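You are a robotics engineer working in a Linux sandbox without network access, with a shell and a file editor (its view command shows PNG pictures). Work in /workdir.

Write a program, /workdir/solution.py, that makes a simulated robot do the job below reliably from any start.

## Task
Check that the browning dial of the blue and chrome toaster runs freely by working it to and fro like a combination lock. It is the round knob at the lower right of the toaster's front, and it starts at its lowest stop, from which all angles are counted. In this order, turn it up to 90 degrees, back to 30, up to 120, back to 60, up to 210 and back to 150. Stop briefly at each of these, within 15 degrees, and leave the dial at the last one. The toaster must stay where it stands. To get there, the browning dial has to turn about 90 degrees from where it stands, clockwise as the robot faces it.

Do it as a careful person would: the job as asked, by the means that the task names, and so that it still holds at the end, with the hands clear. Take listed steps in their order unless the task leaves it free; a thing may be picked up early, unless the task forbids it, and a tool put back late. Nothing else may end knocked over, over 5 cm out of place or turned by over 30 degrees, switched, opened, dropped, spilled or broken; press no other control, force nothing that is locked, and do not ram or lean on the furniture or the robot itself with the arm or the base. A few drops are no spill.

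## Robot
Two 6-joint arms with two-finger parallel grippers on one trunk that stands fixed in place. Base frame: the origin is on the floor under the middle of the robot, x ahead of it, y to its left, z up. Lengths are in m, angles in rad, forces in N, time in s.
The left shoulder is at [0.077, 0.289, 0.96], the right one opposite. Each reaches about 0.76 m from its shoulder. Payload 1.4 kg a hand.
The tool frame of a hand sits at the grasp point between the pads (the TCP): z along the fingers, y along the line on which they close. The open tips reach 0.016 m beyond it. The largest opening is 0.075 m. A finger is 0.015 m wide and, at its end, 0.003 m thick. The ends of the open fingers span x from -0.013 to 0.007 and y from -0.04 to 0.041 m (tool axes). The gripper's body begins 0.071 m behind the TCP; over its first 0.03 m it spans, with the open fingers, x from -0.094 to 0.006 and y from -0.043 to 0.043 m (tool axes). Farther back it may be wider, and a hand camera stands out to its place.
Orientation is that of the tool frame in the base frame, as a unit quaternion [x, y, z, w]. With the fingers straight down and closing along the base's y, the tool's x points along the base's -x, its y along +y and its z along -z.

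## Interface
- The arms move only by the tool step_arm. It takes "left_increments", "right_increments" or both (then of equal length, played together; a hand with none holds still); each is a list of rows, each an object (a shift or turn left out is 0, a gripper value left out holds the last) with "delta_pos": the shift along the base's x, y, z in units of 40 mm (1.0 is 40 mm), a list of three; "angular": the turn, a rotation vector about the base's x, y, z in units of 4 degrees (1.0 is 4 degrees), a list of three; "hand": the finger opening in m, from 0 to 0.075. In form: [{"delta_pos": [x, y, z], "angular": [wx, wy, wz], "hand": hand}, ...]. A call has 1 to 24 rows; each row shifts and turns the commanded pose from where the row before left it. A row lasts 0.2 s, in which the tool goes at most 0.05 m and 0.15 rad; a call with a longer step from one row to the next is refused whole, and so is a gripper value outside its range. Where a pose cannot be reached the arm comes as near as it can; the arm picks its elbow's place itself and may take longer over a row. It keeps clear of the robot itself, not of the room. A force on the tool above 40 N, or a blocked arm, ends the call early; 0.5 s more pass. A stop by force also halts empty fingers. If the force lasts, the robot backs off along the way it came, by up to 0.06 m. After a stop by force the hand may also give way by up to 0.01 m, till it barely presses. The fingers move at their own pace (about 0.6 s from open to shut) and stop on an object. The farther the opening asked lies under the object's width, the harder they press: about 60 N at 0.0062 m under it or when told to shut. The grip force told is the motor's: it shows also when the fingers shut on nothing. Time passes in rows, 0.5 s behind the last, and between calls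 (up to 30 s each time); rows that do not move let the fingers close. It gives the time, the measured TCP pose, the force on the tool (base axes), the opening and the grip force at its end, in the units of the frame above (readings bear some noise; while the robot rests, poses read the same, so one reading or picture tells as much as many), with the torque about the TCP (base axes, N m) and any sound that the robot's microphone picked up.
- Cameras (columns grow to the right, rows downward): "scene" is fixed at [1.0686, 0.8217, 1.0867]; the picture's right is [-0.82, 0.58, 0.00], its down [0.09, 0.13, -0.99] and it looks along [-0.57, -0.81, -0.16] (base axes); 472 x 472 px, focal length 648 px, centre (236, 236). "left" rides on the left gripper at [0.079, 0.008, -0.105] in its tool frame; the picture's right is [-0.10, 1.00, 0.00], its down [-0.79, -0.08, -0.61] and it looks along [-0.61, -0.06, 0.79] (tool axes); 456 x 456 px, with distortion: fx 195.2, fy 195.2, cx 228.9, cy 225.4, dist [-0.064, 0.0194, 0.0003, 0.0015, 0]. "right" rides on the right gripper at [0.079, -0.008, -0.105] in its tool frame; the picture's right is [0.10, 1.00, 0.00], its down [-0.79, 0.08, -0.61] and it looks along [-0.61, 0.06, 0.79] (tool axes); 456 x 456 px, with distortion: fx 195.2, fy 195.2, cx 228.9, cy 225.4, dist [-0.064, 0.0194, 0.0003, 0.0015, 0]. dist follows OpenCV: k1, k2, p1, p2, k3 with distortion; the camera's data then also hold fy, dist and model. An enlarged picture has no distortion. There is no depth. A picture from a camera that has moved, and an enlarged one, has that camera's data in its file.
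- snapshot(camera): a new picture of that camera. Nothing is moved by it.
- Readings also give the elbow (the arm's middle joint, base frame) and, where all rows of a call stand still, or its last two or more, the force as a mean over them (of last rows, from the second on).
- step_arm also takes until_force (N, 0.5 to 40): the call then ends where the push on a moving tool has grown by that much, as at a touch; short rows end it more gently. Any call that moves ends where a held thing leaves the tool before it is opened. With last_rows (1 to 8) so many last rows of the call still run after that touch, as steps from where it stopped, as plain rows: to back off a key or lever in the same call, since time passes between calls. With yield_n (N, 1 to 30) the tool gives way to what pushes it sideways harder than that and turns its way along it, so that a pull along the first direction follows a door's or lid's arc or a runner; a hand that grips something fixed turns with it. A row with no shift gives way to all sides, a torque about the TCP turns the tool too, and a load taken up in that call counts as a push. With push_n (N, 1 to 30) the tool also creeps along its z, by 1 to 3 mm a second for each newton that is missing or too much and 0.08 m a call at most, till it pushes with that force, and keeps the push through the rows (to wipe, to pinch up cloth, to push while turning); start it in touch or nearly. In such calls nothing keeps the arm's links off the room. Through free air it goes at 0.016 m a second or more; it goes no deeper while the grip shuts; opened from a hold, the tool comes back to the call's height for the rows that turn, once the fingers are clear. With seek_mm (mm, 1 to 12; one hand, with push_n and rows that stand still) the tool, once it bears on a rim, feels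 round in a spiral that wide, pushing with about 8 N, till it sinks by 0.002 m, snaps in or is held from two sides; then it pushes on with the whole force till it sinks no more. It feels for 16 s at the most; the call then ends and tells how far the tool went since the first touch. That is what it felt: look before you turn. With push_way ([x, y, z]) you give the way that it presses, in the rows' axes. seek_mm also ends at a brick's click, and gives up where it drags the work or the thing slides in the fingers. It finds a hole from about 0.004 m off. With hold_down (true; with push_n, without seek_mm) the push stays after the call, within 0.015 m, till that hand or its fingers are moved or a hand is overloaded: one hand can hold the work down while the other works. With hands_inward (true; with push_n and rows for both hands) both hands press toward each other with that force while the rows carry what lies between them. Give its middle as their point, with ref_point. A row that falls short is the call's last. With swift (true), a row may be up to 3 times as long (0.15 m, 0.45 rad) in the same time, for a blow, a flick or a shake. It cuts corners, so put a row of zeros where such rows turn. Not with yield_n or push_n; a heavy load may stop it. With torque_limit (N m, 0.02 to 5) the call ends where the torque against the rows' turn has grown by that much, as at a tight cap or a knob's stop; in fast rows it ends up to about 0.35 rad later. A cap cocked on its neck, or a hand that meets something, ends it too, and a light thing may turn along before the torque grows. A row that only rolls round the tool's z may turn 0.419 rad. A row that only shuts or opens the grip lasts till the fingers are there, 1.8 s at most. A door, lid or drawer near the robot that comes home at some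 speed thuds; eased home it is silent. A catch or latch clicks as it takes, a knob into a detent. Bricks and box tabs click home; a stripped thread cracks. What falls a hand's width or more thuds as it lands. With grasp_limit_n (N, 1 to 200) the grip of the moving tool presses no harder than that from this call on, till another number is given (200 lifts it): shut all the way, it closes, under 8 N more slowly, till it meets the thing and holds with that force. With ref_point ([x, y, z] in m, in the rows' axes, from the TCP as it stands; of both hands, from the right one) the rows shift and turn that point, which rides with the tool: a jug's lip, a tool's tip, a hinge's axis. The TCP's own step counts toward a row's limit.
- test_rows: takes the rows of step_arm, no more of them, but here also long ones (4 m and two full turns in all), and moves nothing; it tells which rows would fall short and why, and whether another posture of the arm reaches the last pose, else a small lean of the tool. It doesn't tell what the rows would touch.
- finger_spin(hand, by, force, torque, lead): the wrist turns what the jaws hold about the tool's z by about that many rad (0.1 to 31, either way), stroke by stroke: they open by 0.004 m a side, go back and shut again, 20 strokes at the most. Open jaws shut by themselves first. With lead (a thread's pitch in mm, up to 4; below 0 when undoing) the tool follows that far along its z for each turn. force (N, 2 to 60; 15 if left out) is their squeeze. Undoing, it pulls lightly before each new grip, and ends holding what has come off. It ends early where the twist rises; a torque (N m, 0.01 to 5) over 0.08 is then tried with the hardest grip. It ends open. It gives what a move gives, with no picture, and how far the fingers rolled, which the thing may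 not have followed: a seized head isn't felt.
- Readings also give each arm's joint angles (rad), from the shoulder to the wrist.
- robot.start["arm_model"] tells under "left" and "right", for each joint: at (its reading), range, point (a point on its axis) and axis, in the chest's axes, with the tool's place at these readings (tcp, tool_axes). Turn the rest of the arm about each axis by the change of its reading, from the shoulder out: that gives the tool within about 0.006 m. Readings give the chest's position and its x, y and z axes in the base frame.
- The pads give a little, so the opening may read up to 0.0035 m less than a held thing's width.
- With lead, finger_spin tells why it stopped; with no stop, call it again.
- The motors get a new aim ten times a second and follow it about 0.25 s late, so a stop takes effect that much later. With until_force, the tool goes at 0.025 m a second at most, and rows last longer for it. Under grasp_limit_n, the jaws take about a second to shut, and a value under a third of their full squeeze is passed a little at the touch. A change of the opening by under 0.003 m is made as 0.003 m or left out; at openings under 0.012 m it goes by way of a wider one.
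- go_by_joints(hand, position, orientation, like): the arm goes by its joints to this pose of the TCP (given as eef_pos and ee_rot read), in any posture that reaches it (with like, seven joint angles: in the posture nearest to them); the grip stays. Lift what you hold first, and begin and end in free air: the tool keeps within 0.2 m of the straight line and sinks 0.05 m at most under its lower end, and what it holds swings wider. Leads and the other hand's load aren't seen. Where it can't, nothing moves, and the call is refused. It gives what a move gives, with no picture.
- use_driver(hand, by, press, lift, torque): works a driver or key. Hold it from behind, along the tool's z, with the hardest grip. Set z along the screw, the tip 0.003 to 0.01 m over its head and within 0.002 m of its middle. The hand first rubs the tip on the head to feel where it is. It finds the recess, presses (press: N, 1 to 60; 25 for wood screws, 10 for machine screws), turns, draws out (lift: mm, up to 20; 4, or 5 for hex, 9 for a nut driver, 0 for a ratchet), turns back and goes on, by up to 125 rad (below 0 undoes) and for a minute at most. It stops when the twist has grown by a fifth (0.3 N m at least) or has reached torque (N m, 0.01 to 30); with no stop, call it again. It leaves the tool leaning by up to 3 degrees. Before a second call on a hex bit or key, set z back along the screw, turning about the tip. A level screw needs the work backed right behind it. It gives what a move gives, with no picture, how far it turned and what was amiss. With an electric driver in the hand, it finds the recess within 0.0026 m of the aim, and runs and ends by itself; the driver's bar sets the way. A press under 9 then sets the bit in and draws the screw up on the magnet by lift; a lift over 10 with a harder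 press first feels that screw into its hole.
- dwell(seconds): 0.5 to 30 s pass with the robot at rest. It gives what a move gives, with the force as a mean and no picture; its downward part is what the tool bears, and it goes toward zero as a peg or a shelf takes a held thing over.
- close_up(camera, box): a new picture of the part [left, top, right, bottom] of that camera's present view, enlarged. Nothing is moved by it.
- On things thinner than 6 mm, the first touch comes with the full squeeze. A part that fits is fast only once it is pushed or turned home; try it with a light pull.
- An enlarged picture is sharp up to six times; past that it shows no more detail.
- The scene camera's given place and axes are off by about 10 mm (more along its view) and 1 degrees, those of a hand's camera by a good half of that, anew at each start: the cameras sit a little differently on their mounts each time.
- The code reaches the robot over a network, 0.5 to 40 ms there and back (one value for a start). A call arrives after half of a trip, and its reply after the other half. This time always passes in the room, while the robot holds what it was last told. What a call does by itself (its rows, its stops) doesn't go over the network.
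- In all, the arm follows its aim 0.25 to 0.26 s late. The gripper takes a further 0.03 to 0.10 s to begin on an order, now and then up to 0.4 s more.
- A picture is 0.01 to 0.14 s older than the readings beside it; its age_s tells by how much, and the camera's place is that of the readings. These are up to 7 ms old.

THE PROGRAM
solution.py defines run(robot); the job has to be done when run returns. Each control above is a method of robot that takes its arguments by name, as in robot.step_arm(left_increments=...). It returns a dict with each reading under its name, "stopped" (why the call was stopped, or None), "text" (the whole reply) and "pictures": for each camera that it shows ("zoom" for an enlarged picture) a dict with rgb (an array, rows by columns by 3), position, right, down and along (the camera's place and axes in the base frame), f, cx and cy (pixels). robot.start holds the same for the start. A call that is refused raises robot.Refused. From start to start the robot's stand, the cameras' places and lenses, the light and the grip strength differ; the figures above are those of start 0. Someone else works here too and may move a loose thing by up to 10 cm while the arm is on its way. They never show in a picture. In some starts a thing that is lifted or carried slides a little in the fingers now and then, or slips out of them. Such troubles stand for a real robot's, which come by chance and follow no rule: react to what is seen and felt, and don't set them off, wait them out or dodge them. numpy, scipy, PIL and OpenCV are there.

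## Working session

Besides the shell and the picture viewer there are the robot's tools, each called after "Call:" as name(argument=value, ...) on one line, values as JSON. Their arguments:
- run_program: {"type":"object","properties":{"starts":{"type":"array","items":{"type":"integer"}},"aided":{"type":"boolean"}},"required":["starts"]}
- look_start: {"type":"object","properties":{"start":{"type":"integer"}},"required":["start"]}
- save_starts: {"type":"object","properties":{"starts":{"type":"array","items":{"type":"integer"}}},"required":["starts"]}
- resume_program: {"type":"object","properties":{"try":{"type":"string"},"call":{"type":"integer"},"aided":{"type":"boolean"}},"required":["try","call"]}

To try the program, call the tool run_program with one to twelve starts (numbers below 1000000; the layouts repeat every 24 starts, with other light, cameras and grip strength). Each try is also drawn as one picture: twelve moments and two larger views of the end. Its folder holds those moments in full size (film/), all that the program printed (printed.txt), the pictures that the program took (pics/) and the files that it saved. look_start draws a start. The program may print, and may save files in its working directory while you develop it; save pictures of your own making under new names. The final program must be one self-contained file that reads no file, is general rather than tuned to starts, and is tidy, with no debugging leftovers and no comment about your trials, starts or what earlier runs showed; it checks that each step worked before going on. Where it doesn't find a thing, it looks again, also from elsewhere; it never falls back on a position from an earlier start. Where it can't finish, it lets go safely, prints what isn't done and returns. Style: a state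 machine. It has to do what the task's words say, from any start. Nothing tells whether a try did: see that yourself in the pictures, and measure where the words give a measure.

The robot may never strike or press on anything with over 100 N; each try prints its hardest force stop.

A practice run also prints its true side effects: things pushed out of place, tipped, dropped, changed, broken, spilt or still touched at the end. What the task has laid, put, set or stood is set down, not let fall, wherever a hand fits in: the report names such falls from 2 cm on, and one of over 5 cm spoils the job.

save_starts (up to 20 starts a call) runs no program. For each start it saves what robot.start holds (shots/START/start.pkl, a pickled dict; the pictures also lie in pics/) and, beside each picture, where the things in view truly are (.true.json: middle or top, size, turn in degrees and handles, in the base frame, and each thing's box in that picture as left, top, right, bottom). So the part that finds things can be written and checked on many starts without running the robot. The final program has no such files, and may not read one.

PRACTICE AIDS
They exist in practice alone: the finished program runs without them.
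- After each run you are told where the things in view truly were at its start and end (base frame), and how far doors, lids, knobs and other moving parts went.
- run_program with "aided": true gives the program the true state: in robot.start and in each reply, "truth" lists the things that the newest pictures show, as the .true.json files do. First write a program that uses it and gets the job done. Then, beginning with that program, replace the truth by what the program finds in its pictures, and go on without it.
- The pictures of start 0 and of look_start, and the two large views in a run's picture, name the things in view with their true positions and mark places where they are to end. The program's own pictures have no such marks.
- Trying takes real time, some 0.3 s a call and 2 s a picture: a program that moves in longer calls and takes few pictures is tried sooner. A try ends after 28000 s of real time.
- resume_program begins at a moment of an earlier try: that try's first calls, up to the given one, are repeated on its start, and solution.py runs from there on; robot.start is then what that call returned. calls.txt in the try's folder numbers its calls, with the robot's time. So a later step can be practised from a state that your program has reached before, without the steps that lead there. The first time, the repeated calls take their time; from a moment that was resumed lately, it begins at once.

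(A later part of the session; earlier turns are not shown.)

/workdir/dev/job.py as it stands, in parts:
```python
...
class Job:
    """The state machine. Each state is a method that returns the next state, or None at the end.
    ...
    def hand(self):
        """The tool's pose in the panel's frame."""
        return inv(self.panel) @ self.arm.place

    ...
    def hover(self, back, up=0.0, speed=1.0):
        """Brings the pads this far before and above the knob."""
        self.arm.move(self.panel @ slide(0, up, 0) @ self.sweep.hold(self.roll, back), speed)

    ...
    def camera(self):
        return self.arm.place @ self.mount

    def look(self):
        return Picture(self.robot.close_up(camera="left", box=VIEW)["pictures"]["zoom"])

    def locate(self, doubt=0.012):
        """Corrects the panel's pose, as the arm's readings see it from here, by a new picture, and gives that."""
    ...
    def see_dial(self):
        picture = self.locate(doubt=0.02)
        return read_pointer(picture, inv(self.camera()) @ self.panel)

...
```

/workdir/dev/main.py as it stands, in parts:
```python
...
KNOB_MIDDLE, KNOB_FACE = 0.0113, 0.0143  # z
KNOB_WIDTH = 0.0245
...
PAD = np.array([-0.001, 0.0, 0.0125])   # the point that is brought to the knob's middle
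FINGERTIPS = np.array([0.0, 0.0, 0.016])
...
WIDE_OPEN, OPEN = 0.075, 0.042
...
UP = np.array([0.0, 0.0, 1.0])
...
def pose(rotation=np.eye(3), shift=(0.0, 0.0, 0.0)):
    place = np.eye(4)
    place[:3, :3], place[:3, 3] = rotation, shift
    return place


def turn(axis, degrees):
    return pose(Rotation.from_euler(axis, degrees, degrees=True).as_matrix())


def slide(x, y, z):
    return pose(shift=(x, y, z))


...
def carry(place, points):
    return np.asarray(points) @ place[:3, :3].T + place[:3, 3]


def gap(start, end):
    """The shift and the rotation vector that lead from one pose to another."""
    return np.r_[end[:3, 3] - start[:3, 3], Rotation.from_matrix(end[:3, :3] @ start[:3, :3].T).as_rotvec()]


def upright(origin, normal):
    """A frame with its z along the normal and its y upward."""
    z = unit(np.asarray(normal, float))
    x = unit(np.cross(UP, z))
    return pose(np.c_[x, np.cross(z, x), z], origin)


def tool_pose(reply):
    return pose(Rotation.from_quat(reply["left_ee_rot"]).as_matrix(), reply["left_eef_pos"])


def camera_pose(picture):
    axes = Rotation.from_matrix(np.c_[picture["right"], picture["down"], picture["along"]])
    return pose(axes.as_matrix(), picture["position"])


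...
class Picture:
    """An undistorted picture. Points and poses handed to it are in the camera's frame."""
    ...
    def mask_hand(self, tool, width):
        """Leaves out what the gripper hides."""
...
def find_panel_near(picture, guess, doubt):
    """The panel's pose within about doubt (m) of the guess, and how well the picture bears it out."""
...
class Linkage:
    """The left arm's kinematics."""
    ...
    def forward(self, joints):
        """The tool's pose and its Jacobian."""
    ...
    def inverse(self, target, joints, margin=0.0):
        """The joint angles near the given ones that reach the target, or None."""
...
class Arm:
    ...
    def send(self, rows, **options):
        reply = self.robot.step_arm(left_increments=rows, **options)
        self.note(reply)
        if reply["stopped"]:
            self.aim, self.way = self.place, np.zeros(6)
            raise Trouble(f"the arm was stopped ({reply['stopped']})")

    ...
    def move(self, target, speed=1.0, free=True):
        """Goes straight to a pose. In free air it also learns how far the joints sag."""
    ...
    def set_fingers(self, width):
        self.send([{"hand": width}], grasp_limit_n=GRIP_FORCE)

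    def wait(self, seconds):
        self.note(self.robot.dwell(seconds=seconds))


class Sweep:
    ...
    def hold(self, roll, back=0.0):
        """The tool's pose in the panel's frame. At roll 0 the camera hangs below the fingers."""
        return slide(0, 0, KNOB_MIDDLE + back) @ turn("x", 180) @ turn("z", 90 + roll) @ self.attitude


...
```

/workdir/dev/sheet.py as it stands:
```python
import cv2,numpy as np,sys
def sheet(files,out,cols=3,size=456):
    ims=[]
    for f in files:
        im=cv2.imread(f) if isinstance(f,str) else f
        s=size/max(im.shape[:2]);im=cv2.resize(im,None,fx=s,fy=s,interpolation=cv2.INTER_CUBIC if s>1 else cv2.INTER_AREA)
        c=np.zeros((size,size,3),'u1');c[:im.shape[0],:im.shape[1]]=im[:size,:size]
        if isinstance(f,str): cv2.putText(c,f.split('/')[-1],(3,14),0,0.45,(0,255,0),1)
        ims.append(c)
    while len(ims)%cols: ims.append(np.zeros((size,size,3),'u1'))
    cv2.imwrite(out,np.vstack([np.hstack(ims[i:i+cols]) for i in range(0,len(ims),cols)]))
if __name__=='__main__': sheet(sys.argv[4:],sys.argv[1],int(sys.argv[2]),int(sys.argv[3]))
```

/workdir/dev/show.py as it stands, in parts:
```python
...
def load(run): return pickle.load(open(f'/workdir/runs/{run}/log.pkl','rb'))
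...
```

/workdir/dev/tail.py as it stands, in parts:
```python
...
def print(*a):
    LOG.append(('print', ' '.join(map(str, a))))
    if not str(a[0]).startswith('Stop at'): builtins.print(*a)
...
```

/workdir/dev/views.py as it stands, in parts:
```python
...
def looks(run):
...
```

```bash
cd /workdir && cat > dev/exp1.py <<'EOF'


def decide(self):
    np.set_printoptions(precision=1, suppress=True, floatmode='fixed', linewidth=200)
    self.roll = 70
    out = open('out.txt', 'w')
    def report(tag, see=True):
        a = self.arm.linkage.inverse(self.arm.aim, self.arm.joints); s = ''
        if see:
            picture = self.look(); picture.mask_hand(inv(self.mount), self.arm.width)
            g = inv(self.camera()) @ self.panel
            sup, pl = max((find_panel_near(picture, g, d) for d in (0.012, 0.04)), key=lambda f: f[0])
            pan = self.camera() @ pl; H = inv(pan) @ self.arm.place
            s = f'{sup:.2f} pad {(carry(H, PAD) - KNOB_MIDDLE * UP) * 1000} panel {pan[:3, 3] * 1000} pitch {np.degrees(np.arcsin(pan[2,2])):.1f}'
        builtins.print(tag, s, 'q', np.degrees(self.arm.joints[1:4]), 'q-aim', None if a is None else np.degrees(self.arm.joints - a)[1:4], file=out, flush=True)
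    self.hover(0.04); self.arm.set_fingers(0.054)
    for back in (0.03, 0.015, 0.012, 0.009, 0.006, 0.004, 0.002, 0.0, 0.004, 0.009, 0.015, 0.03):
        self.arm.move(self.panel @ self.sweep.hold(self.roll, back), 0.1, free=False)
        report(back)
        if back < 0.007: self.arm.wait(2); report('  w')
    self.hover(0.05, 0.02); self.hover(0.11, 0.06); self.hover(0.11, 0.22)
    q = self.arm.joints.copy()
    for speed in (0.2, 0.05):
        for q3 in (60, 48, 40, 35, 31, 27, 23, 31, 48):
            goal = np.radians([0, 40 + (90 - q3) / 2, q3, -10 + (90 - q3) / 2 - 30, 90, 0]) + q * [1, 0, 0, 0, 0, 1]
            self.arm.move(self.arm.linkage.forward(goal)[0], speed if q3 < 60 else 1, free=False)
            report(f'free {speed} {q3} z {self.arm.place[2, 3]:.2f}', False)
    self.hover(0.11, 0.22)
Job.decide = decide
EOF
cat dev/main.py dev/job.py dev/exp1.py dev/tail.py > solution.py; python -c "import solution"
python - <<'EOF'
import sys;sys.path.insert(0,'/workdir/dev')
from show import *
LOG,start=load('009_start4');L=Linkage(start)
for q3 in (60,48,40,31,23):
    q=np.radians([24, 40 + (90 - q3) / 2, q3, -10 + (90 - q3) / 2 - 30, 90, -70]);T=L.forward(q)[0]
    print(q3,T[:3,3]*1000,T[:3,2]*10)
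EOF
```

```text
60 [ 738.3   43.4 1047.2] [ 9.1 -4.1 -0.0]
48 [ 755.1   35.9 1049.9] [ 9.1 -4.1 -0.0]
40 [ 763.7   32.1 1051.1] [ 9.1 -4.1 -0.0]
31 [ 770.7   29.0 1051.7] [ 9.1 -4.1 -0.0]
23 [ 774.6   27.3 1051.8] [ 9.1 -4.1 -0.0]
```

Call:
run_program(starts=[4], aided=true)

```text
start 4: the program ran to its end; ended at 121 s after 73 calls; force stops 0; side effects: none; picture: runs/011_start4/film.png
truly, at the start (base frame, m): browning dial middle [0.76, 0.026, 0.809], turned to 0.0 degrees (shut 0.0, open 250.0)
truly, at the end (base frame, m): browning dial middle [0.76, 0.026, 0.809], turned to 0.0 degrees (shut 0.0, open 250.0); frozen button middle [0.792, 0.093, 0.837], slid to -0.0 (shut 0.0, open 0.002); reheat button middle [0.792, 0.093, 0.813], slid to -0.0 (shut 0.0, open 0.002); cancel button middle [0.792, 0.093, 0.789], slid to -0.0 (shut 0.0, open 0.002); toaster lever middle [0.883, 0.022, 0.865], slid to -0.0 (shut 0.0, open 0.06); toaster middle [0.905, 0.014, 0.841], turned -110.0 degrees; peanut butter dollop middle [0.7, 0.439, 0.769]; topped cracker middle [0.7, 0.44, 0.762], turned -123.0 degrees
truly, parts that move: browning dial turns from 0 (shut) to 250 (open) degrees: 0 at the start, 0 to 0 on the way, 0 at the end; frozen button slides from 0 (shut) to 2 (open) mm: -0 at the start, -0 to -0 on the way, -0 at the end; reheat button slides from 0 (shut) to 2 (open) mm: -0 at the start, -0 to -0 on the way, -0 at the end; cancel button slides from 0 (shut) to 2 (open) mm: -0 at the start, -0 to -0 on the way, -0 at the end; toaster lever slides from 0 (shut) to 60 (open) mm: -0 at the start, -0 to -0 on the way, -0 at the end
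survey [762.5  32.8 784.3]
```

```bash
cd /workdir && cat runs/011_start4/out.txt
```

```text
0.03 0.87 pad [ 0.7  1.3 29.2] panel [785.0  20.8 789.0] pitch 3.4 q [ 81.6  56.8 -36.8] q-aim [-0.7  0.3 -0.2]
0.015 0.82 pad [ 1.5 -0.0 15.3] panel [786.5  19.8 790.3] pitch 3.8 q [ 86.3  46.4 -31.2] q-aim [-0.7  0.0 -0.1]
0.012 0.83 pad [ 1.1 -0.3 12.8] panel [787.0  19.9 790.5] pitch 3.8 q [ 87.5  44.0 -30.0] q-aim [-0.6 -0.1 -0.1]
0.009 0.83 pad [ 0.8 -0.7 12.1] panel [787.9  18.6 790.0] pitch 4.1 q [ 88.3  42.2 -28.7] q-aim [-1.0  0.7 -0.2]
0.006 0.84 pad [ 1.2 -0.4  8.8] panel [788.6  18.6 790.0] pitch 3.8 q [ 90.1  38.3 -26.8] q-aim [-0.5 -0.2  0.2]
  w 0.83 pad [ 0.6 -0.5  9.3] panel [789.0  17.9 789.9] pitch 4.1 q [ 90.1  38.3 -26.8] q-aim [-0.5 -0.3  0.2]
0.004 0.84 pad [ 1.0 -0.2  7.5] panel [789.3  18.4 789.9] pitch 3.8 q [ 91.1  36.2 -25.7] q-aim [-0.5 -0.3  0.2]
  w 0.84 pad [ 0.8 -0.3  7.5] panel [789.4  18.3 790.1] pitch 3.7 q [ 91.1  36.2 -25.6] q-aim [-0.6 -0.3  0.3]
0.002 0.83 pad [ 0.4 -0.1  6.7] panel [790.6  17.8 789.5] pitch 3.9 q [ 92.3  33.6 -24.3] q-aim [-0.4 -0.5  0.4]
  w 0.84 pad [ 0.2 -0.3  6.7] panel [790.6  17.8 789.7] pitch 3.9 q [ 92.3  33.6 -24.3] q-aim [-0.4 -0.5  0.4]
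0.0 0.84 pad [ 0.1 -0.4  6.4] panel [791.4  17.3 788.5] pitch 4.0 q [ 93.4  31.6 -23.2] q-aim [-0.6  0.1  0.1]
  w 0.85 pad [-0.2 -0.6  6.5] panel [792.1  17.3 789.6] pitch 3.8 q [ 93.5  31.2 -23.1] q-aim [-0.4 -0.4  0.3]
0.004 0.81 pad [-0.5 -6.3 10.8] panel [791.1  16.9 794.0] pitch 3.2 q [ 90.7  37.4 -26.2] q-aim [1.0 0.1 0.3]
  w 0.84 pad [-0.6 -5.0 10.4] panel [789.8  17.5 790.3] pitch 3.7 q [ 90.6  37.8 -26.1] q-aim [0.9 0.5 0.4]
0.009 0.83 pad [-0.7 -0.9 10.7] panel [787.1  18.7 791.2] pitch 3.6 q [ 88.5  41.8 -28.8] q-aim [ 1.1 -0.5  0.3]
0.015 0.83 pad [-1.0 -0.5 14.6] panel [786.0  19.7 791.0] pitch 3.9 q [ 86.2  46.4 -30.9] q-aim [ 1.2 -0.9  0.8]
0.03 0.82 pad [-1.9  0.5 28.4] panel [783.7  18.1 790.5] pitch 3.7 q [ 81.4  56.7 -36.5] q-aim [ 1.0 -0.6  0.7]
free 0.2 60 z 1.04  q [ 55.2  59.8 -24.0] q-aim [-0.7 -0.0  1.5]
free 0.2 48 z 1.05  q [ 61.8  47.1 -18.3] q-aim [-0.1 -0.7  0.5]
free 0.2 40 z 1.05  q [ 66.0  37.9 -13.8] q-aim [ 0.1 -1.9  1.1]
free 0.2 35 z 1.04  q [ 69.3  32.7 -10.6] q-aim [ 0.9 -2.1  1.7]
free 0.2 31 z 1.04  q [71.7 28.3 -8.9] q-aim [ 1.3 -2.4  1.4]
free 0.2 27 z 1.03  q [75.5 21.5 -3.8] q-aim [ 5.0 -5.3  4.5]
free 0.2 23 z 1.08  q [74.8 17.4 -5.0] q-aim [ 2.3 -6.3  2.0]
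free 0.2 31 z 1.05  q [ 69.7  31.1 -10.2] q-aim [ 1.2 -0.5  0.8]
free 0.2 48 z 1.05  q [ 61.0  48.5 -18.9] q-aim [ 1.1 -0.1  0.5]
free 0.05 60 z 1.05  q [ 54.8  60.8 -25.7] q-aim [ 0.8  0.2 -0.2]
free 0.05 48 z 1.05  q [ 61.6  46.9 -18.4] q-aim [-0.3 -0.9  0.4]
free 0.05 40 z 1.05  q [ 66.0  38.4 -14.1] q-aim [ 0.1 -1.4  0.8]
free 0.05 35 z 1.05  q [ 69.5  31.1 -10.2] q-aim [ 1.1 -3.7  2.2]
free 0.05 31 z 1.04  q [73.2 25.9 -7.8] q-aim [ 2.8 -4.9  3.1]
free 0.05 27 z 1.07  q [73.0 22.5 -6.4] q-aim [ 2.5 -5.2  2.5]
free 0.05 23 z 1.05  q [76.5 17.4 -3.9] q-aim [ 2.1 -6.2  3.0]
free 0.05 31 z 1.03  q [77.6 18.0 -3.1] q-aim [  9.1 -13.6   7.8]
free 0.05 48 z 1.06  q [ 67.1  35.0 -12.5] q-aim [  7.2 -13.6   6.9]
```

```bash
cd /workdir && cat > dev/q4.py <<'EOF'
import sys;sys.path.insert(0,'/workdir/dev')
from show import *
from sheet import sheet
import json,glob
LOG,start=load('009_start4');L=Linkage(start)
S=pickle.load(open('/workdir/shots/4/start.pkl','rb'))['pictures']['scene']
C=camera_pose(S)
def pts(q):
    R=Rotation.from_rotvec(L.axes*(q-L.home)[:,None]).as_matrix();place=np.eye(4);P=[]
    for r,p in zip(R,L.points):
        P.append(carry(place,p));place=place@pose(r,p-r@p)
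    P.append(carry(place@L.tool,FINGERTIPS));return np.array(P)
def proj(P):
    c=carry(inv(C),P);return c[:,:2]/c[:,2:]*S['f']+[S['cx'],S['cy']]
calls=[e for e in LOG if e[0]=='call' and e[1]=='step_arm']
ims=[]
for f in sorted(glob.glob('/workdir/runs/009_start4/film/*')):
    t=float(f.split('_')[-1][:-5])
    if t not in (46,91,134,176,283): continue
    e=min(calls,key=lambda e:abs(e[4]['clock']-t));q=np.array(e[4]['left_joint angles'])[L.driven]
    im=cv2.imread(f);print(t,e[4]['clock'],np.degrees(q),im.shape,e[4]['left_elbow'],pts(q)[2]*1000)
    px=proj(pts(q)[1:]).round().astype(int)
    cv2.polylines(im,[px],False,(0,255,0),1)
    for p in px: cv2.circle(im,tuple(p.tolist()),4,(0,255,255),-1)
    cv2.circle(im,tuple(proj(np.array([[.7605,.0265,.809]]))[0].round().astype(int).tolist()),4,(255,0,255),1)
    ims.append(im)
sheet(ims,'/workdir/dev/a.png',3,472)
EOF
python dev/q4.py
```

```text
46.0 46.4 [ 24.1  52.9  91.0 -46.7  86.4 -66.0] (400, 640, 3) [0.2702, 0.2059, 1.1191] [ 270.4  205.8 1119.4]
91.0 90.6 [ 23.3  94.1  31.0 -21.0  86.0 -68.1] (400, 640, 3) [0.3199, 0.1879, 0.941] [320.2 187.8 941.3]
134.0 133.8 [ 23.3  95.7  29.6 -19.3  86.4 -68.3] (400, 640, 3) [0.32, 0.1881, 0.934] [319.6 188.1 933.9]
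176.0 176.0 [ 24.0  81.4  57.5 -36.5  88.2 -79.5] (400, 640, 3) [0.317, 0.1859, 1.0] [316.7 185.7 999.5]
283.0 283.1 [ 24.5  54.4  90.5 -45.9  87.2 -66.1] (400, 640, 3) [0.273, 0.2031, 1.1141] [ 273.4  202.6 1113.9]
```

View /workdir/dev/a.png

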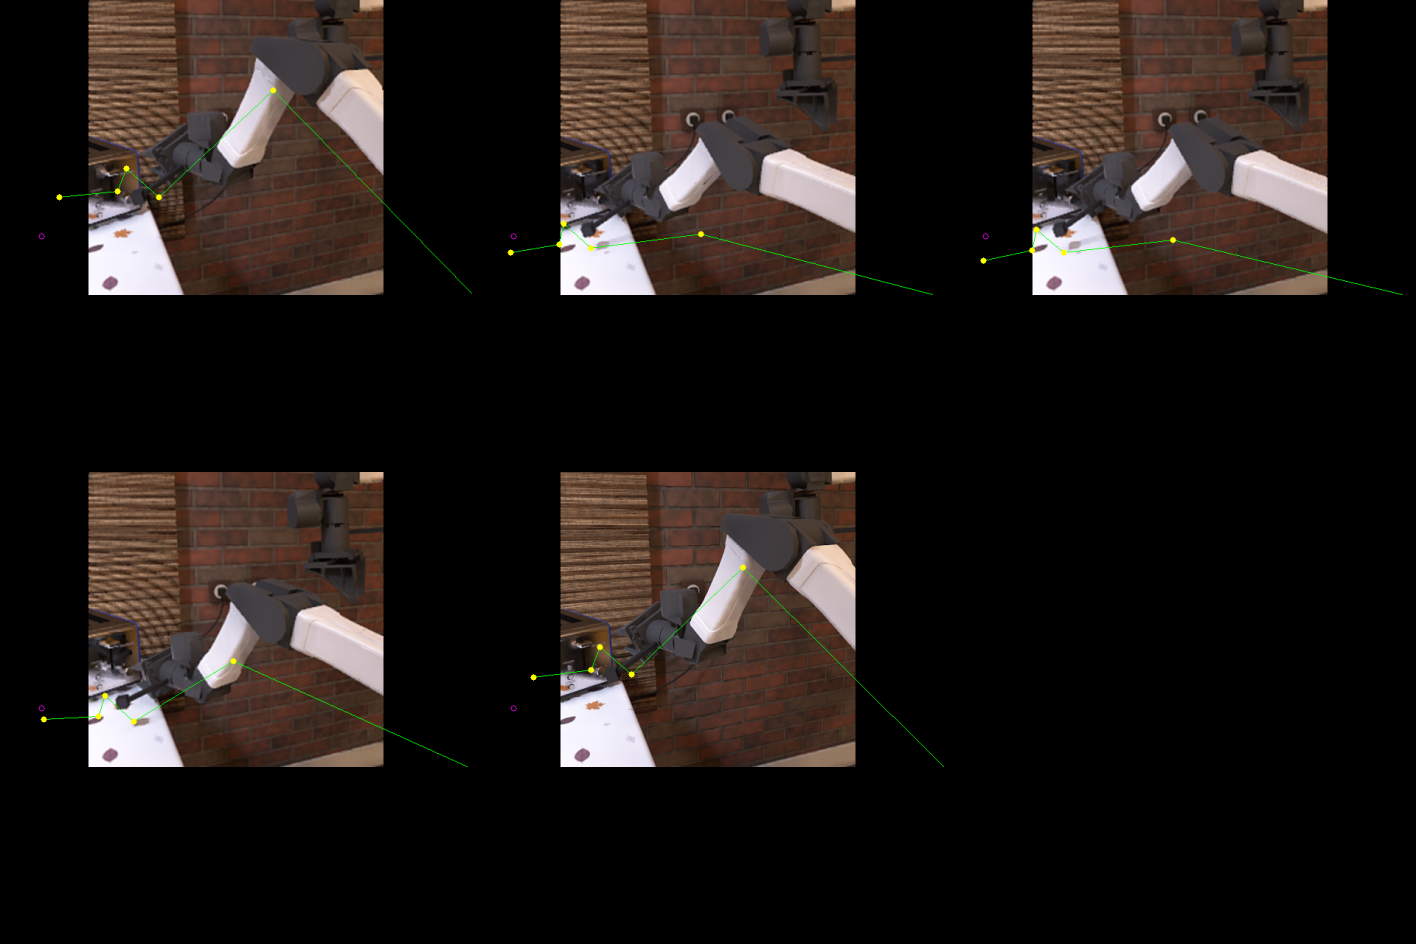

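```bash
cd /workdir && sed -i 's/im=cv2.imread(f);/im=cv2.resize(cv2.imread(f)[:,120:520],(472,472));/; s/if t not in (46,91,134,176,283)/if t not in (46,134,176)/' dev/q4.py && python dev/q4.py >/dev/null
```

```text
(no output)
```

View /workdir/dev/a.png

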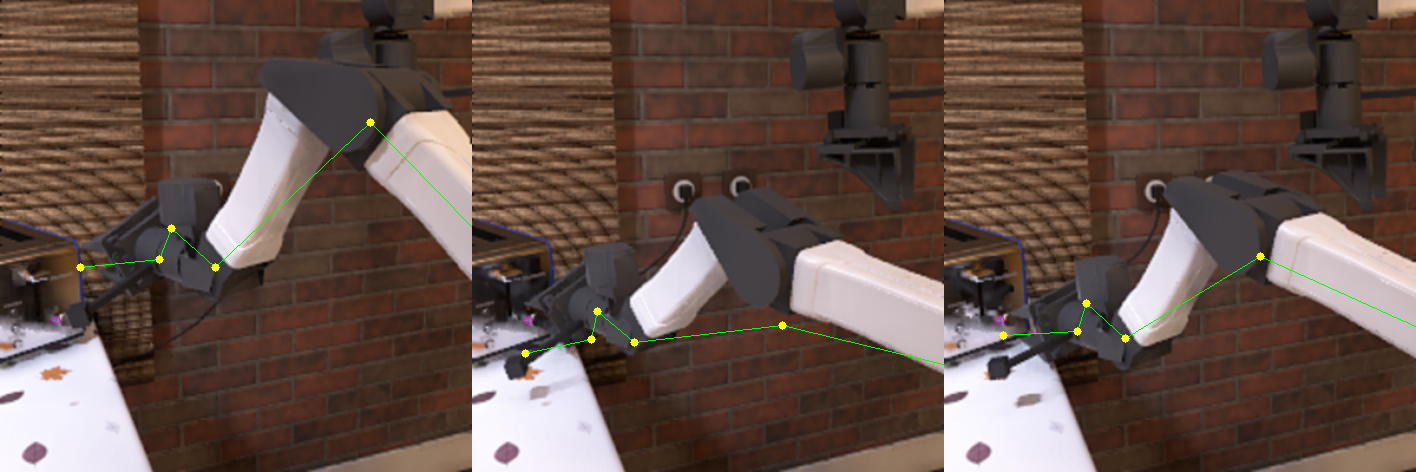

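```bash
cd /workdir && cat > dev/q5.py <<'EOF'
import sys;sys.path.insert(0,'/workdir/dev')
from views import *
def truepanel(LOG):
    for e in LOG:
        if e[0]=='call' and e[4].get('truth'):
            d=[x for x in e[4]['truth'] if 'dial' in x['name']]
            if d: c=np.array(d[0]['centre']);break
    c=min([np.array(x) for x in ((0.690,-0.044,0.809),(0.725,-0.009,0.809),(0.7605,0.0265,0.809))],key=lambda x:norm(x-c))
    n=np.array([-0.9397,0.342,0]);return upright(c-0.007*n,n)
def rows(run,ns=None,refit=False):
    Lk=looks(run);LOG,start=load(run);L=Linkage(start);TP=truepanel(LOG)
    for n,l in Lk.items():
        if ns and n not in ns: continue
        s=l.get('s') or l['prev']
        if s is None or (not refit and 's' not in l): continue
        T=tool_pose(l['read']);cam=T@s['mount'];pan=s['panel']
        if 's' not in l:
            P=Picture(l['pic']);P.mask_hand(inv(s['mount']),l['read']['left_width'])
            sup,pl=max((find_panel_near(P,inv(cam)@pan,d) for d in (0.012,0.04)),key=lambda f:f[0]);pan=cam@pl
        true=TP@inv(pan)@T;q=np.array(l['read']['left_joint angles'])[L.driven];qt=L.inverse(true,q+[0,-.1,.2,-.1,0,0])
        yield n,q,qt,gap(true,T)
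if __name__=='__main__':
  for a in sys.argv[1:]:
    run,ns=a.split(':');print(run)
    for n,q,qt,g in rows(run,[int(x) for x in ns.split(',')],True): print(n,'true',np.degrees(qt),'read-true',np.degrees(q-qt),'dpos',g[:3]*1000,'drot',np.degrees(g[3:]))
EOF
python dev/q5.py 009_start4:7,10,12,14,17,19,40,61 011_start4:18,20,22,24,26,30,34,38 009_start10:7,10,12,14,17,19 008_start7:7,10,12,14,17,19 009_start3:7,10,12,14,17,19 009_start11:7,10,12,14,17,19
```

```text
009_start4
7 true [18.9 39.5 66.2 26.8 90.4  3.5] read-true [ 0.4  5.6 -9.1  7.5  1.2 -3.1] dpos [  5.5  -0.0 -11.1] drot [ 4.2  2.8 -1.6]
10 true [ 28.2  50.9 103.9 -53.9 102.4 -69.4] read-true [ 0.5  3.4 -6.3  6.7  2.2 -2.6] dpos [ 11.8  -5.2 -16.1] drot [4.7 2.5 1.0]
12 true [ 24.3  68.7  81.8 -51.7  87.7 -78.1] read-true [ 0.0  3.9 -8.9  9.3  1.3 -2.8] dpos [ 16.9  -3.8 -16.5] drot [4.5 2.6 0.7]
14 true [ 23.9  76.0  69.6 -46.8  86.7 -77.9] read-true [  0.1   5.3 -11.6  10.5   1.4  -2.8] dpos [ 17.7  -4.7 -16.6] drot [4.3 2.3 0.7]
17 true [ 22.9  79.2  62.6 -45.2  83.7 -63.7] read-true [  0.2   6.7 -14.6  12.2   1.8  -2.7] dpos [ 18.9  -4.6 -16.6] drot [4.2 2.5 1.1]
19 true [ 22.8  82.5  52.9 -39.7  84.0 -63.3] read-true [  0.2  12.0 -21.6  17.6   1.7  -2.7] dpos [ 12.5  -2.1 -47.2] drot [5.7 5.9 1.0]
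40 true [ 23.0  82.1  52.9 -38.8  84.0 -65.4] read-true [  0.3  12.0 -21.9  17.7   2.0  -2.8] dpos [ 12.8  -1.8 -46.3] drot [5.8 5.9 1.3]
61 true [ 23.0  85.4  49.4 -35.8  84.2 -67.5] read-true [  0.3  10.3 -19.8  16.5   2.2  -0.7] dpos [  9.2  -1.6 -37.3] drot [3.8 5.8 1.6]
011_start4
18 true [ 23.5  76.0  68.6 -47.0  85.4 -70.7] read-true [  0.2   5.6 -11.9  10.2   1.5  -2.8] dpos [ 17.8  -4.4 -16.8] drot [4.1 2.2 0.9]
20 true [ 23.4  79.4  61.7 -43.7  84.7 -70.9] read-true [  0.2   6.9 -15.1  12.6   1.8  -2.8] dpos [ 19.2  -5.2 -16.1] drot [4.3 2.5 1.1]
22 true [ 23.3  80.1  60.2 -43.2  84.8 -70.7] read-true [  0.3   7.4 -16.2  13.2   1.9  -2.8] dpos [ 19.7  -5.1 -16.0] drot [4.4 2.5 1.2]
24 true [ 23.4  80.4  59.8 -43.0  85.1 -70.6] read-true [  0.2   7.9 -17.5  14.2   1.5  -2.8] dpos [ 20.7  -6.1 -16.3] drot [4.5 2.8 0.8]
26 true [ 23.4  81.0  58.0 -41.5  85.0 -70.8] read-true [  0.2   9.0 -19.3  14.5   1.6  -2.9] dpos [ 21.4  -6.2 -16.8] drot [4.3 2.5 1.0]
30 true [ 23.3  81.3  57.2 -41.2  84.9 -70.8] read-true [  0.2   9.9 -21.0  15.5   1.7  -2.9] dpos [ 22.1  -6.4 -17.0] drot [4.4 2.5 1.0]
34 true [ 23.3  81.5  56.8 -41.0  84.9 -70.8] read-true [  0.2  10.8 -23.2  16.7   1.7  -2.8] dpos [ 23.4  -6.9 -17.3] drot [4.4 2.5 1.0]
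38 true [ 23.3  81.6  56.6 -40.9  84.9 -70.8] read-true [  0.2  11.9 -25.2  17.8   1.7  -2.8] dpos [ 24.2  -7.4 -18.3] drot [4.5 2.6 1.0]
009_start10
7 true [17.9 27.1 84.2 19.0 87.6  1.4] read-true [ 1.1  1.0 -1.7  1.2  2.6 -1.8] dpos [ 2.2 -3.3 -0.7] drot [ 3.1 -0.4 -0.4]
10 true [ 27.0  54.1 101.6 -55.6  97.6 -73.9] read-true [ 0.8  1.4 -2.7  1.3  2.9 -2.1] dpos [ 4.7 -3.6  0.2] drot [ 2.4 -0.9  1.8]
12 true [ 25.6  69.4  78.1 -47.8  93.7 -76.6] read-true [ 0.7  1.5 -3.4  2.0  2.5 -2.0] dpos [ 5.0 -4.0  0.7] drot [ 2.3 -0.7  1.4]
14 true [ 25.5  77.0  66.8 -44.7  93.4 -76.6] read-true [ 0.8  1.4 -4.0  3.4  2.7 -2.0] dpos [ 4.7 -4.7  1.8] drot [ 2.5 -0.3  1.6]
17 true [ 24.4  78.2  60.8 -39.5  89.9 -62.1] read-true [ 0.7  1.8 -4.5  3.2  2.6 -1.9] dpos [ 5.3 -4.1  1.5] drot [ 2.4 -0.5  1.4]
19 true [ 24.1  82.3  51.6 -34.8  89.1 -62.4] read-true [ 0.8  2.5 -5.6  3.2  2.8 -2.0] dpos [ 5.5 -4.0  2.0] drot [ 2.3 -0.9  1.6]
008_start7
7 true [19.4 27.8 86.6 15.3 93.2  1.4] read-true [ 0.4  2.6 -3.4  3.3  1.2  1.8] dpos [ 2.1 -2.9 -8.6] drot [0.1 2.4 1.7]
10 true [ 28.2  52.8 103.0 -56.2 100.5 -72.8] read-true [ 0.3  2.6 -4.9  4.9  1.8  2.4] dpos [ 10.0  -4.4 -13.4] drot [-0.7  2.6  1.8]
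12 true [ 24.5  69.5  80.1 -51.7  87.7 -77.8] read-true [ 0.1  3.0 -6.3  5.7  1.2  2.2] dpos [ 11.6  -3.0 -13.5] drot [-0.8  3.0  1.5]
14 true [ 23.9  76.3  69.3 -47.2  86.4 -78.1] read-true [ 0.3  3.5 -7.5  6.4  1.7  2.3] dpos [ 11.1  -3.6 -13.0] drot [-0.8  3.0  1.9]
17 true [ 22.9  79.7  62.2 -45.7  84.3 -63.2] read-true [ 0.2  4.0 -9.1  7.9  1.5  2.3] dpos [ 11.9  -4.4 -12.4] drot [-0.7  3.5  1.5]
19 true [ 22.7  83.4  52.7 -39.8  83.5 -63.2] read-true [  0.3   5.6 -12.3   9.4   1.7   2.3] dpos [ 11.9  -4.6 -12.3] drot [-0.7  3.4  1.7]
009_start3
7 true [30.0 28.5 83.0 20.3 98.8  8.1] read-true [ 1.0  0.2 -1.1  0.4  2.2  1.4] dpos [ 0.3 -4.6  5.1] drot [ 0.0 -0.8  1.6]
10 true [ 40.9  52.6 101.0 -51.0 117.7 -69.7] read-true [ 1.3  0.3 -1.3  0.6  3.1  1.9] dpos [-3.8 -5.8  3.8] drot [-1.6 -0.5  2.1]
12 true [ 39.3  66.5  81.2 -46.1 115.7 -68.7] read-true [ 1.1  0.6 -1.6  0.4  3.3  1.8] dpos [-2.7 -4.5  3.7] drot [-1.7 -0.6  2.5]
14 true [ 38.5  74.1  71.0 -43.9 114.9 -68.8] read-true [ 1.2  0.9 -2.4  0.9  3.7  1.8] dpos [-2.6 -5.5  4.3] drot [-1.5 -0.5  2.7]
17 true [ 36.8  72.9  68.3 -38.0 111.0 -53.7] read-true [ 1.1  0.8 -2.2  0.8  3.3  1.7] dpos [-1.5 -5.7  4.8] drot [-1.5 -0.6  2.6]
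19 true [ 36.3  76.4  60.3 -34.2 110.2 -54.0] read-true [ 1.1  0.8 -2.4  1.1  3.2  1.7] dpos [-1.4 -5.6  5.5] drot [-1.4 -0.6  2.5]
009_start11
7 true [27.0 25.4 86.6 19.0 99.8  4.8] read-true [ 0.4 -2.6  3.0 -3.8 -1.2  1.3] dpos [-2.9 -6.8 12.4] drot [-3.2 -2.5 -0.5]
10 true [ 35.5  53.2  97.1 -48.4 112.1 -65.7] read-true [ 0.9 -1.6  2.6 -4.0  0.2  1.5] dpos [-8.1 -5.4 13.2] drot [-3.3 -2.2 -0.5]
12 true [ 34.6  67.9  77.6 -44.4 111.1 -65.7] read-true [ 0.2 -2.4  3.8 -4.2 -0.9  1.3] dpos [-6.1 -1.4 14.4] drot [-3.0 -1.9 -0.8]
14 true [ 33.3  74.8  67.4 -40.7 109.3 -65.9] read-true [ 0.1 -2.7  4.6 -4.6 -0.8  1.3] dpos [-6.0 -1.1 14.5] drot [-2.9 -2.0 -0.8]
17 true [ 31.2  74.5  63.7 -34.9 104.1 -51.4] read-true [ 0.2 -2.7  4.9 -5.4 -0.8  1.2] dpos [-5.7 -1.8 15.3] drot [-2.8 -2.3 -0.7]
19 true [ 31.1  78.3  55.0 -30.6 104.3 -51.3] read-true [ 0.1 -3.0  5.6 -6.0 -0.8  1.1] dpos [-5.4 -1.3 14.7] drot [-2.9 -2.4 -0.7]
```

```bash
cd /workdir && cat > dev/exp1.py <<'EOF'


def decide(self):
    np.set_printoptions(precision=1, suppress=True, floatmode='fixed', linewidth=200)
    self.roll = 75
    out = open('out.txt', 'w'); L = self.arm.linkage
    n = np.array([-0.9397, 0.342, 0]); TP = upright(np.array((0.7605, 0.0265, 0.809)) - 0.007 * n, n)
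    last = [None]
    def report(tag, a=None):
        picture = self.look(); picture.mask_hand(inv(self.mount), self.arm.width)
        g = inv(self.camera()) @ self.panel
        sup, pl = max((find_panel_near(picture, x, d) for x, d in ((g, 0.012), (g, 0.04), (g if last[0] is None else last[0], 0.03))), key=lambda f: f[0])
        last[0] = pl
        pan = self.camera() @ pl; H = inv(pan) @ self.arm.place
        qt = L.inverse(TP @ H, np.radians([23, 80, 60, -43, 85, -70]))
        builtins.print(tag, f'{sup:.2f} pad {(carry(H, PAD) - KNOB_MIDDLE * UP) * 1000}', 'aim', None if a is None else np.degrees(a[1:4]), 'read', np.degrees(self.raw[1:4]), 'true', None if qt is None else np.degrees(qt[1:4]), file=out, flush=True)
    note = self.arm.note
    def note2(reply):
        self.raw = np.array(reply["left_joint angles"])[L.driven]; note(reply)
    self.arm.note = note2
    self.hover(0.05, 0.035); self.arm.set_fingers(0.03)
    self.sweep.attitude = turn("y", -5) @ turn("x", 34) @ slide(*-PAD)
    self.hover(0.05, 0.035); self.hover(0.04, 0.035, 0.2)
    q0 = L.inverse(self.arm.aim, self.arm.joints); report('start', q0)
    prev = q0[2]
    for q3 in (44, 40, 36, 33, 30, 27, 24, 21, 18, 16, 14.5, 18, 24, 30, 36, 44, 50):
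        rows = []
        for x in np.linspace(prev, np.radians(q3), 5)[1:]:
            d = x - q0[2]; a = q0 + np.array([0, -0.489 * d, d, -0.511 * d, 0, 0])
            aim = L.forward(a)[0]; step, self.arm.aim = gap(self.arm.aim, aim), aim
            rows.append({"delta_pos": (step[:3] / 0.04).tolist(), "angular": (np.degrees(step[3:]) / 4).tolist()})
        prev = np.radians(q3)
        self.arm.send(rows); report(q3, a)
        for _ in range(2):
            self.arm.wait(0.7); report('   w')
    self.arm.aim = self.arm.place
Job.decide = decide
EOF
cat dev/main.py dev/job.py dev/exp1.py dev/tail.py > solution.py; python -c "import solution"
cat > dev/q6.py <<'EOF'
import sys;sys.path.insert(0,'/workdir/dev')
from show import *
LOG,start=load('009_start4');L=Linkage(start)
n=np.array([-0.9397,0.342,0]);TP=upright(np.array((0.7605,0.0265,0.809))-0.007*n,n)
q=np.radians([23,80,60,-43,85,-70])
for roll in (50,65,80,95):
  print('roll',roll)
  for skew in (4,8,12,16,34):
    o=[]
    for tilt in (10,5,0,-5,-10,-15,-20):
        T=TP@slide(0,0,KNOB_MIDDLE)@turn("x",180)@turn("z",90+roll)@turn("y",tilt)@turn("x",skew)@slide(*-PAD)
        r=L.inverse(T,q);o.append(np.nan if r is None else 516*(1-np.cos((r[2]-np.radians(14))/2)))
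    print('  skew',skew,np.array(o))
EOF
python dev/q6.py
```

```text
roll 50
  skew 4 [19.1 23.9 26.6 27.0 25.2 21.1 14.8]
  skew 8 [19.9 25.2 28.4 29.3 27.9 24.3 18.5]
  skew 12 [19.3 25.0 28.6 30.0 29.2 26.1 20.9]
  skew 16 [17.1 23.2 27.3 29.2 28.9 26.5 21.9]
  skew 34 [nan nan 2.2 5.9 8.0 8.3 6.9]
roll 65
  skew 4 [14.9 20.5 24.3 26.1 25.9 23.8 19.7]
  skew 8 [16.4 22.4 26.5 28.7 29.0 27.2 23.6]
  skew 12 [16.2 22.6 27.0 29.6 30.3 29.0 25.8]
  skew 16 [14.4 21.0 25.9 28.8 29.9 29.0 26.4]
  skew 34 [nan nan 0.1 4.1 6.5 7.3 6.5]
roll 80
  skew 4 [ 9.7 16.4 21.4 24.7 26.2 26.0 23.9]
  skew 8 [11.9 18.7 23.9 27.4 29.1 29.1 27.3]
  skew 12 [12.2 19.2 24.6 28.3 30.2 30.4 28.8]
  skew 16 [10.8 18.0 23.5 27.4 29.5 29.8 28.4]
  skew 34 [nan nan nan 1.5 4.1 5.1 4.5]
roll 95
  skew 4 [ 3.8 11.7 18.1 22.9 26.0 27.4 27.0]
  skew 8 [ 6.5 14.3 20.7 25.5 28.5 29.9 29.4]
  skew 12 [ 7.4 15.2 21.5 26.2 29.2 30.5 30.0]
  skew 16 [ 6.4 14.2 20.4 25.1 28.1 29.3 28.7]
  skew 34 [nan nan nan nan 1.3 2.5 1.9]
```

Call:
run_program(starts=[4], aided=true)

```text
start 4: the program ran to its end; ended at 172 s after 121 calls; force stops 0; side effects: none; picture: runs/012_start4/film.png
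truly, at the start (base frame, m): browning dial middle [0.76, 0.026, 0.809], turned to 0.0 degrees (shut 0.0, open 250.0)
truly, at the end (base frame, m): browning dial middle [0.76, 0.026, 0.809], turned to 0.0 degrees (shut 0.0, open 250.0); frozen button middle [0.792, 0.093, 0.837], slid to -0.0 (shut 0.0, open 0.002); reheat button middle [0.792, 0.093, 0.813], slid to -0.0 (shut 0.0, open 0.002); cancel button middle [0.792, 0.093, 0.789], slid to -0.0 (shut 0.0, open 0.002); toaster lever middle [0.883, 0.022, 0.865], slid to -0.0 (shut 0.0, open 0.06); toaster middle [0.905, 0.014, 0.841], turned -110.0 degrees; peanut butter dollop middle [0.7, 0.439, 0.769]; topped cracker middle [0.7, 0.44, 0.762], turned -123.0 degrees; toaster cord middle [0.888, -0.313, 0.767]; grinder lid middle [1.097, 0.141, 0.91], turned -135.0 degrees; pine cone middle [1.052, 0.262, 0.943], turned -115.0 degrees; grinder cord middle [0.919, -0.282, 0.669]; peanut butter dollop middle [0.646, 0.477, 0.768]; topped cracker middle [0.645, 0.477, 0.762], turned -147.0 degrees; painted pumpkin middle [1.103, 0.158, 0.983], turned -135.0 degrees
truly, parts that move: browning dial turns from 0 (shut) to 250 (open) degrees: 0 at the start, 0 to 0 on the way, 0 at the end; frozen button slides from 0 (shut) to 2 (open) mm: -0 at the start, -0 to -0 on the way, -0 at the end; reheat button slides from 0 (shut) to 2 (open) mm: -0 at the start, -0 to -0 on the way, -0 at the end; cancel button slides from 0 (shut) to 2 (open) mm: -0 at the start, -0 to -0 on the way, -0 at the end; toaster lever slides from 0 (shut) to 60 (open) mm: -0 at the start, -0 to -0 on the way, -0 at the end
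survey [762.3  32.1 784.6]
```

```bash
cd /workdir && cat runs/012_start4/out.txt
```

```text
start 0.88 pad [ 2.2 33.6 35.5] aim [76.5 37.1 13.3] read [75.7 37.4 12.7] true [65.3 58.4 -2.5]
44 0.93 pad [ 1.4 18.4 42.5] aim [73.1 44.0  9.8] read [73.9 43.3  9.9] true [65.5 60.4 -3.1]
   w 0.94 pad [ 1.2 18.5 42.6] aim None read [73.9 43.4  9.9] true [65.4 60.5 -3.1]
   w 0.92 pad [ 1.1 18.4 42.6] aim None read [73.9 43.4  9.9] true [65.5 60.5 -3.1]
40 0.91 pad [ 1.0 23.4 40.3] aim [75.1 40.0 11.8] read [74.9 40.5 11.5] true [65.4 59.7 -2.7]
   w 0.91 pad [ 0.9 23.5 40.1] aim None read [74.9 40.5 11.5] true [65.5 59.6 -2.6]
   w 0.91 pad [ 0.8 23.6 40.1] aim None read [74.9 40.4 11.5] true [65.4 59.6 -2.7]
36 0.88 pad [ 0.9 28.8 36.3] aim [77.1 36.0 13.9] read [77.0 35.4 14.0] true [65.8 58.1 -2.0]
   w 0.89 pad [ 0.9 28.6 36.1] aim None read [77.0 35.4 14.0] true [65.9 57.9 -2.0]
   w 0.87 pad [ 0.7 28.6 36.2] aim None read [77.0 35.4 14.0] true [65.9 58.0 -2.0]
33 0.87 pad [ 0.6 29.5 34.8] aim [78.5 33.0 15.4] read [78.1 33.0 15.2] true [66.1 57.3 -1.6]
   w 0.89 pad [ 0.6 29.1 34.7] aim None read [78.1 33.0 15.2] true [66.2 57.2 -1.5]
   w 0.87 pad [ 0.5 28.9 34.9] aim None read [78.1 33.0 15.2] true [66.2 57.2 -1.6]
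30 0.89 pad [ 0.4 28.7 34.7] aim [80.0 30.0 17.0] read [79.8 29.7 16.9] true [66.3 57.1 -1.4]
   w 0.87 pad [ 0.3 28.3 34.8] aim None read [79.8 29.7 16.9] true [66.3 57.1 -1.4]
   w 0.87 pad [ 0.1 28.1 35.2] aim None read [79.8 29.7 16.9] true [66.2 57.3 -1.6]
27 0.87 pad [ 0.1 28.6 34.6] aim [81.5 27.0 18.5] read [82.3 25.9 19.6] true [66.4 56.9 -1.3]
   w 0.93 pad [-0.3 15.4 41.1] aim None read [82.1 26.9 18.6] true [66.3 59.0 -2.1]
   w 0.93 pad [-0.4 15.5 41.1] aim None read [82.1 26.9 18.6] true [66.3 59.0 -2.1]
24 0.92 pad [-0.4 16.5 40.4] aim [82.9 24.0 20.0] read [85.2 22.2 21.7] true [66.4 58.9 -2.1]
   w 0.96 pad [-0.9  1.4 50.0] aim None read [85.6 21.7 21.5] true [65.9 62.1 -3.5]
   w 0.95 pad [-1.0  1.6 50.0] aim None read [85.6 21.8 21.5] true [65.9 62.2 -3.5]
21 0.95 pad [-1.0  3.8 49.9] aim [84.4 21.0 21.6] read [86.2 20.5 22.2] true [65.6 62.5 -3.8]
   w 0.95 pad [-1.2  1.3 51.3] aim None read [86.2 20.6 22.1] true [65.6 62.9 -3.9]
   w 0.96 pad [-1.2  1.5 51.4] aim None read [86.1 20.7 22.1] true [65.5 63.0 -3.9]
18 0.96 pad [-1.2  5.3 49.6] aim [85.9 18.0 23.1] read [87.2 18.2 23.4] true [65.5 62.3 -3.5]
   w 0.95 pad [-1.3  4.7 50.1] aim None read [87.1 18.2 23.3] true [65.4 62.6 -3.7]
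   w 0.96 pad [-1.3  4.8 50.2] aim None read [87.1 18.2 23.3] true [65.4 62.7 -3.7]
16 0.96 pad [-1.4  3.9 50.6] aim [86.8 16.0 24.1] read [87.1 18.5 23.0] true [65.3 63.0 -4.1]
   w 0.95 pad [-1.4  4.1 50.7] aim None read [87.0 18.5 23.0] true [65.3 63.0 -4.1]
   w 0.95 pad [-1.5  4.2 50.6] aim None read [87.0 18.6 23.0] true [65.3 62.9 -4.0]
14.5 0.96 pad [-1.5  4.6 50.7] aim [87.6 14.5 24.9] read [87.0 18.6 23.0] true [65.3 63.0 -4.1]
   w 0.95 pad [-1.5  4.7 50.6] aim None read [86.9 18.6 23.0] true [65.3 63.0 -4.0]
   w 0.96 pad [-1.6  4.9 50.6] aim None read [86.9 18.6 23.0] true [65.2 63.0 -4.0]
18 0.95 pad [-1.6  5.2 50.7] aim [85.9 18.0 23.1] read [86.9 18.7 23.0] true [65.2 63.1 -4.1]
   w 0.96 pad [-1.6  5.3 50.6] aim None read [86.9 18.7 22.9] true [65.2 63.1 -4.1]
   w 0.96 pad [-1.5  5.5 50.6] aim None read [86.8 18.7 22.9] true [65.1 63.1 -4.1]
24 0.94 pad [-1.9  8.4 56.1] aim [82.9 24.0 20.0] read [82.3 24.9 18.7] true [63.4 66.2 -5.6]
   w 0.90 pad [-1.4 30.5 43.9] aim None read [82.3 24.4 19.2] true [63.3 63.1 -5.1]
   w 0.90 pad [-1.5 30.7 43.8] aim None read [82.3 24.3 19.2] true [63.3 63.1 -5.1]
30 0.95 pad [-1.8 11.8 52.9] aim [80.0 30.0 17.0] read [77.4 31.5 14.2] true [63.7 64.7 -4.6]
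   w 0.88 pad [-1.0 29.8 37.2] aim None read [78.8 31.5 15.8] true [65.4 58.8 -2.5]
   w 0.89 pad [-1.0 29.9 36.9] aim None read [78.8 31.5 15.8] true [65.4 58.8 -2.5]
36 0.89 pad [-1.1 29.8 36.9] aim [77.1 36.0 13.9] read [76.6 36.0 13.5] true [65.4 58.8 -2.5]
   w 0.89 pad [-1.1 30.0 36.8] aim None read [76.7 35.9 13.5] true [65.4 58.7 -2.4]
   w 0.88 pad [-1.1 30.1 36.6] aim None read [76.7 35.9 13.5] true [65.4 58.7 -2.6]
44 0.96 pad [-1.6 10.7 46.5] aim [73.1 44.0  9.8] read [73.7 44.7  9.5] true [65.5 61.6 -3.4]
   w 0.95 pad [-1.6 11.1 46.3] aim None read [73.8 44.7  9.5] true [65.5 61.5 -3.4]
   w 0.95 pad [-1.7 11.5 46.1] aim None read [73.7 44.6  9.5] true [65.5 61.5 -3.3]
50 0.95 pad [-1.9 10.5 51.3] aim [70.2 50.0  6.7] read [71.3 49.9  6.7] true [64.2 64.3 -5.0]
   w 0.95 pad [-1.9 10.7 51.4] aim None read [71.3 49.9  6.7] true [64.2 64.4 -5.1]
   w 0.96 pad [-1.9 10.8 51.4] aim None read [71.3 49.9  6.7] true [64.1 64.4 -5.1]
```

```bash
cd /workdir && cat > dev/exp1.py <<'EOF'


def decide(self):
    np.set_printoptions(precision=1, suppress=True, floatmode='fixed', linewidth=200)
    out = open('out.txt', 'w'); L = self.arm.linkage
    def pad(): return (carry(self.hand(), PAD) - KNOB_MIDDLE * UP) * 1000
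    def limit(floor):
        for back in np.arange(-0.01, 0.02, 0.0005):
            q = L.inverse(self.panel @ self.sweep.hold(self.roll, back), self.arm.joints)
            if q is not None and q[2] > np.radians(floor): return back
    for roll, skew, tilt, dx in ((65, 10, -10, 0), (65, 10, -10, 0.003), (65, 12, -12, 0.003), (58, 9, -8, 0.003), (80, 10, -15, 0.003), (80, 8, -15, 0.003)):
        self.roll = roll
        self.sweep.attitude = turn("y", tilt) @ turn("x", skew) @ slide(*-PAD) @ slide(-dx, 0, 0)
        self.hover(0.04, speed=0.2); self.hover(0.025, speed=0.1); self.locate(0.02)
        self.hover(0.015, speed=0.07); self.locate()
        for floor in (38, 32):
            self.hover(max(limit(floor), 0), speed=0.03); self.arm.wait(0.7); self.locate()
        p = pad(); q3 = np.degrees(self.arm.joints[2])
        self.arm.set_fingers(0.0); w = self.arm.width
        a = None
        if abs(w - KNOB_WIDTH) < 0.004:
            self.arm.move(self.panel @ turn("z", -12) @ self.hand(), speed=0.3, free=False); self.roll += 12; w2 = self.arm.width
        else: w2 = 0
        self.arm.set_fingers(OPEN)
        self.hover(0.015, speed=0.05); self.hover(0.03, speed=0.1); a = self.see_dial()
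        builtins.print(roll, skew, tilt, dx, 'pad', p, f'q3 {q3:.1f} w {w*1000:.1f} {w2*1000:.1f} dial', a, file=out, flush=True)
Job.decide = decide
EOF
cat dev/main.py dev/job.py dev/exp1.py dev/tail.py > solution.py; python -c "import solution"
```

```text
(no output)
```

Call:
run_program(starts=[4], aided=true)

```text
start 4: the program ran to its end; ended at 202 s after 110 calls; force stops 0; side effects: none; picture: runs/013_start4/film.png
truly, at the start (base frame, m): browning dial middle [0.76, 0.026, 0.809], turned to 0.0 degrees (shut 0.0, open 250.0)
truly, at the end (base frame, m): browning dial middle [0.763, 0.024, 0.809], turned to 1.2 degrees (shut 0.0, open 250.0); reheat button middle [0.794, 0.092, 0.813], slid to -0.0 (shut 0.0, open 0.002); cancel button middle [0.794, 0.092, 0.789], slid to -0.0 (shut 0.0, open 0.002); frozen button middle [0.794, 0.092, 0.837], slid to -0.0 (shut 0.0, open 0.002); toaster lever middle [0.885, 0.021, 0.865], slid to -0.0 (shut 0.0, open 0.06); toaster middle [0.907, 0.013, 0.841], turned -110.0 degrees; pepper shaker cap middle [1.014, 0.262, 0.864], turned -135.0 degrees; toaster cord middle [0.89, -0.313, 0.768]; grinder lid middle [1.097, 0.141, 0.91], turned -135.0 degrees; grinder cord middle [0.919, -0.282, 0.669]; cruet stand middle [1.058, 0.263, 0.828], turned -135.0 degrees; topped cracker middle [0.7, 0.44, 0.762], turned -123.0 degrees; pine cone middle [1.052, 0.262, 0.943], turned -115.0 degrees; painted pumpkin middle [1.103, 0.158, 0.983], turned -135.0 degrees; salt shaker cap middle [1.057, 0.305, 0.864], turned -135.0 degrees; oil cruet cap middle [1.101, 0.264, 0.864], turned -135.0 degrees
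truly, parts that move: browning dial turns from 0 (shut) to 250 (open) degrees: 0 at the start, 0 to 6.4 on the way, 1.2 at the end; frozen button slides from 0 (shut) to 2 (open) mm: -0 at the start, -0 to -0 on the way, -0 at the end; reheat button slides from 0 (shut) to 2 (open) mm: -0 at the start, -0 to -0 on the way, -0 at the end; cancel button slides from 0 (shut) to 2 (open) mm: -0 at the start, -0 to -0 on the way, -0 at the end; toaster lever slides from 0 (shut) to 60 (open) mm: -0 at the start, -0 to -0 on the way, -0 at the end
survey [762.4  32.9 784.2]
```

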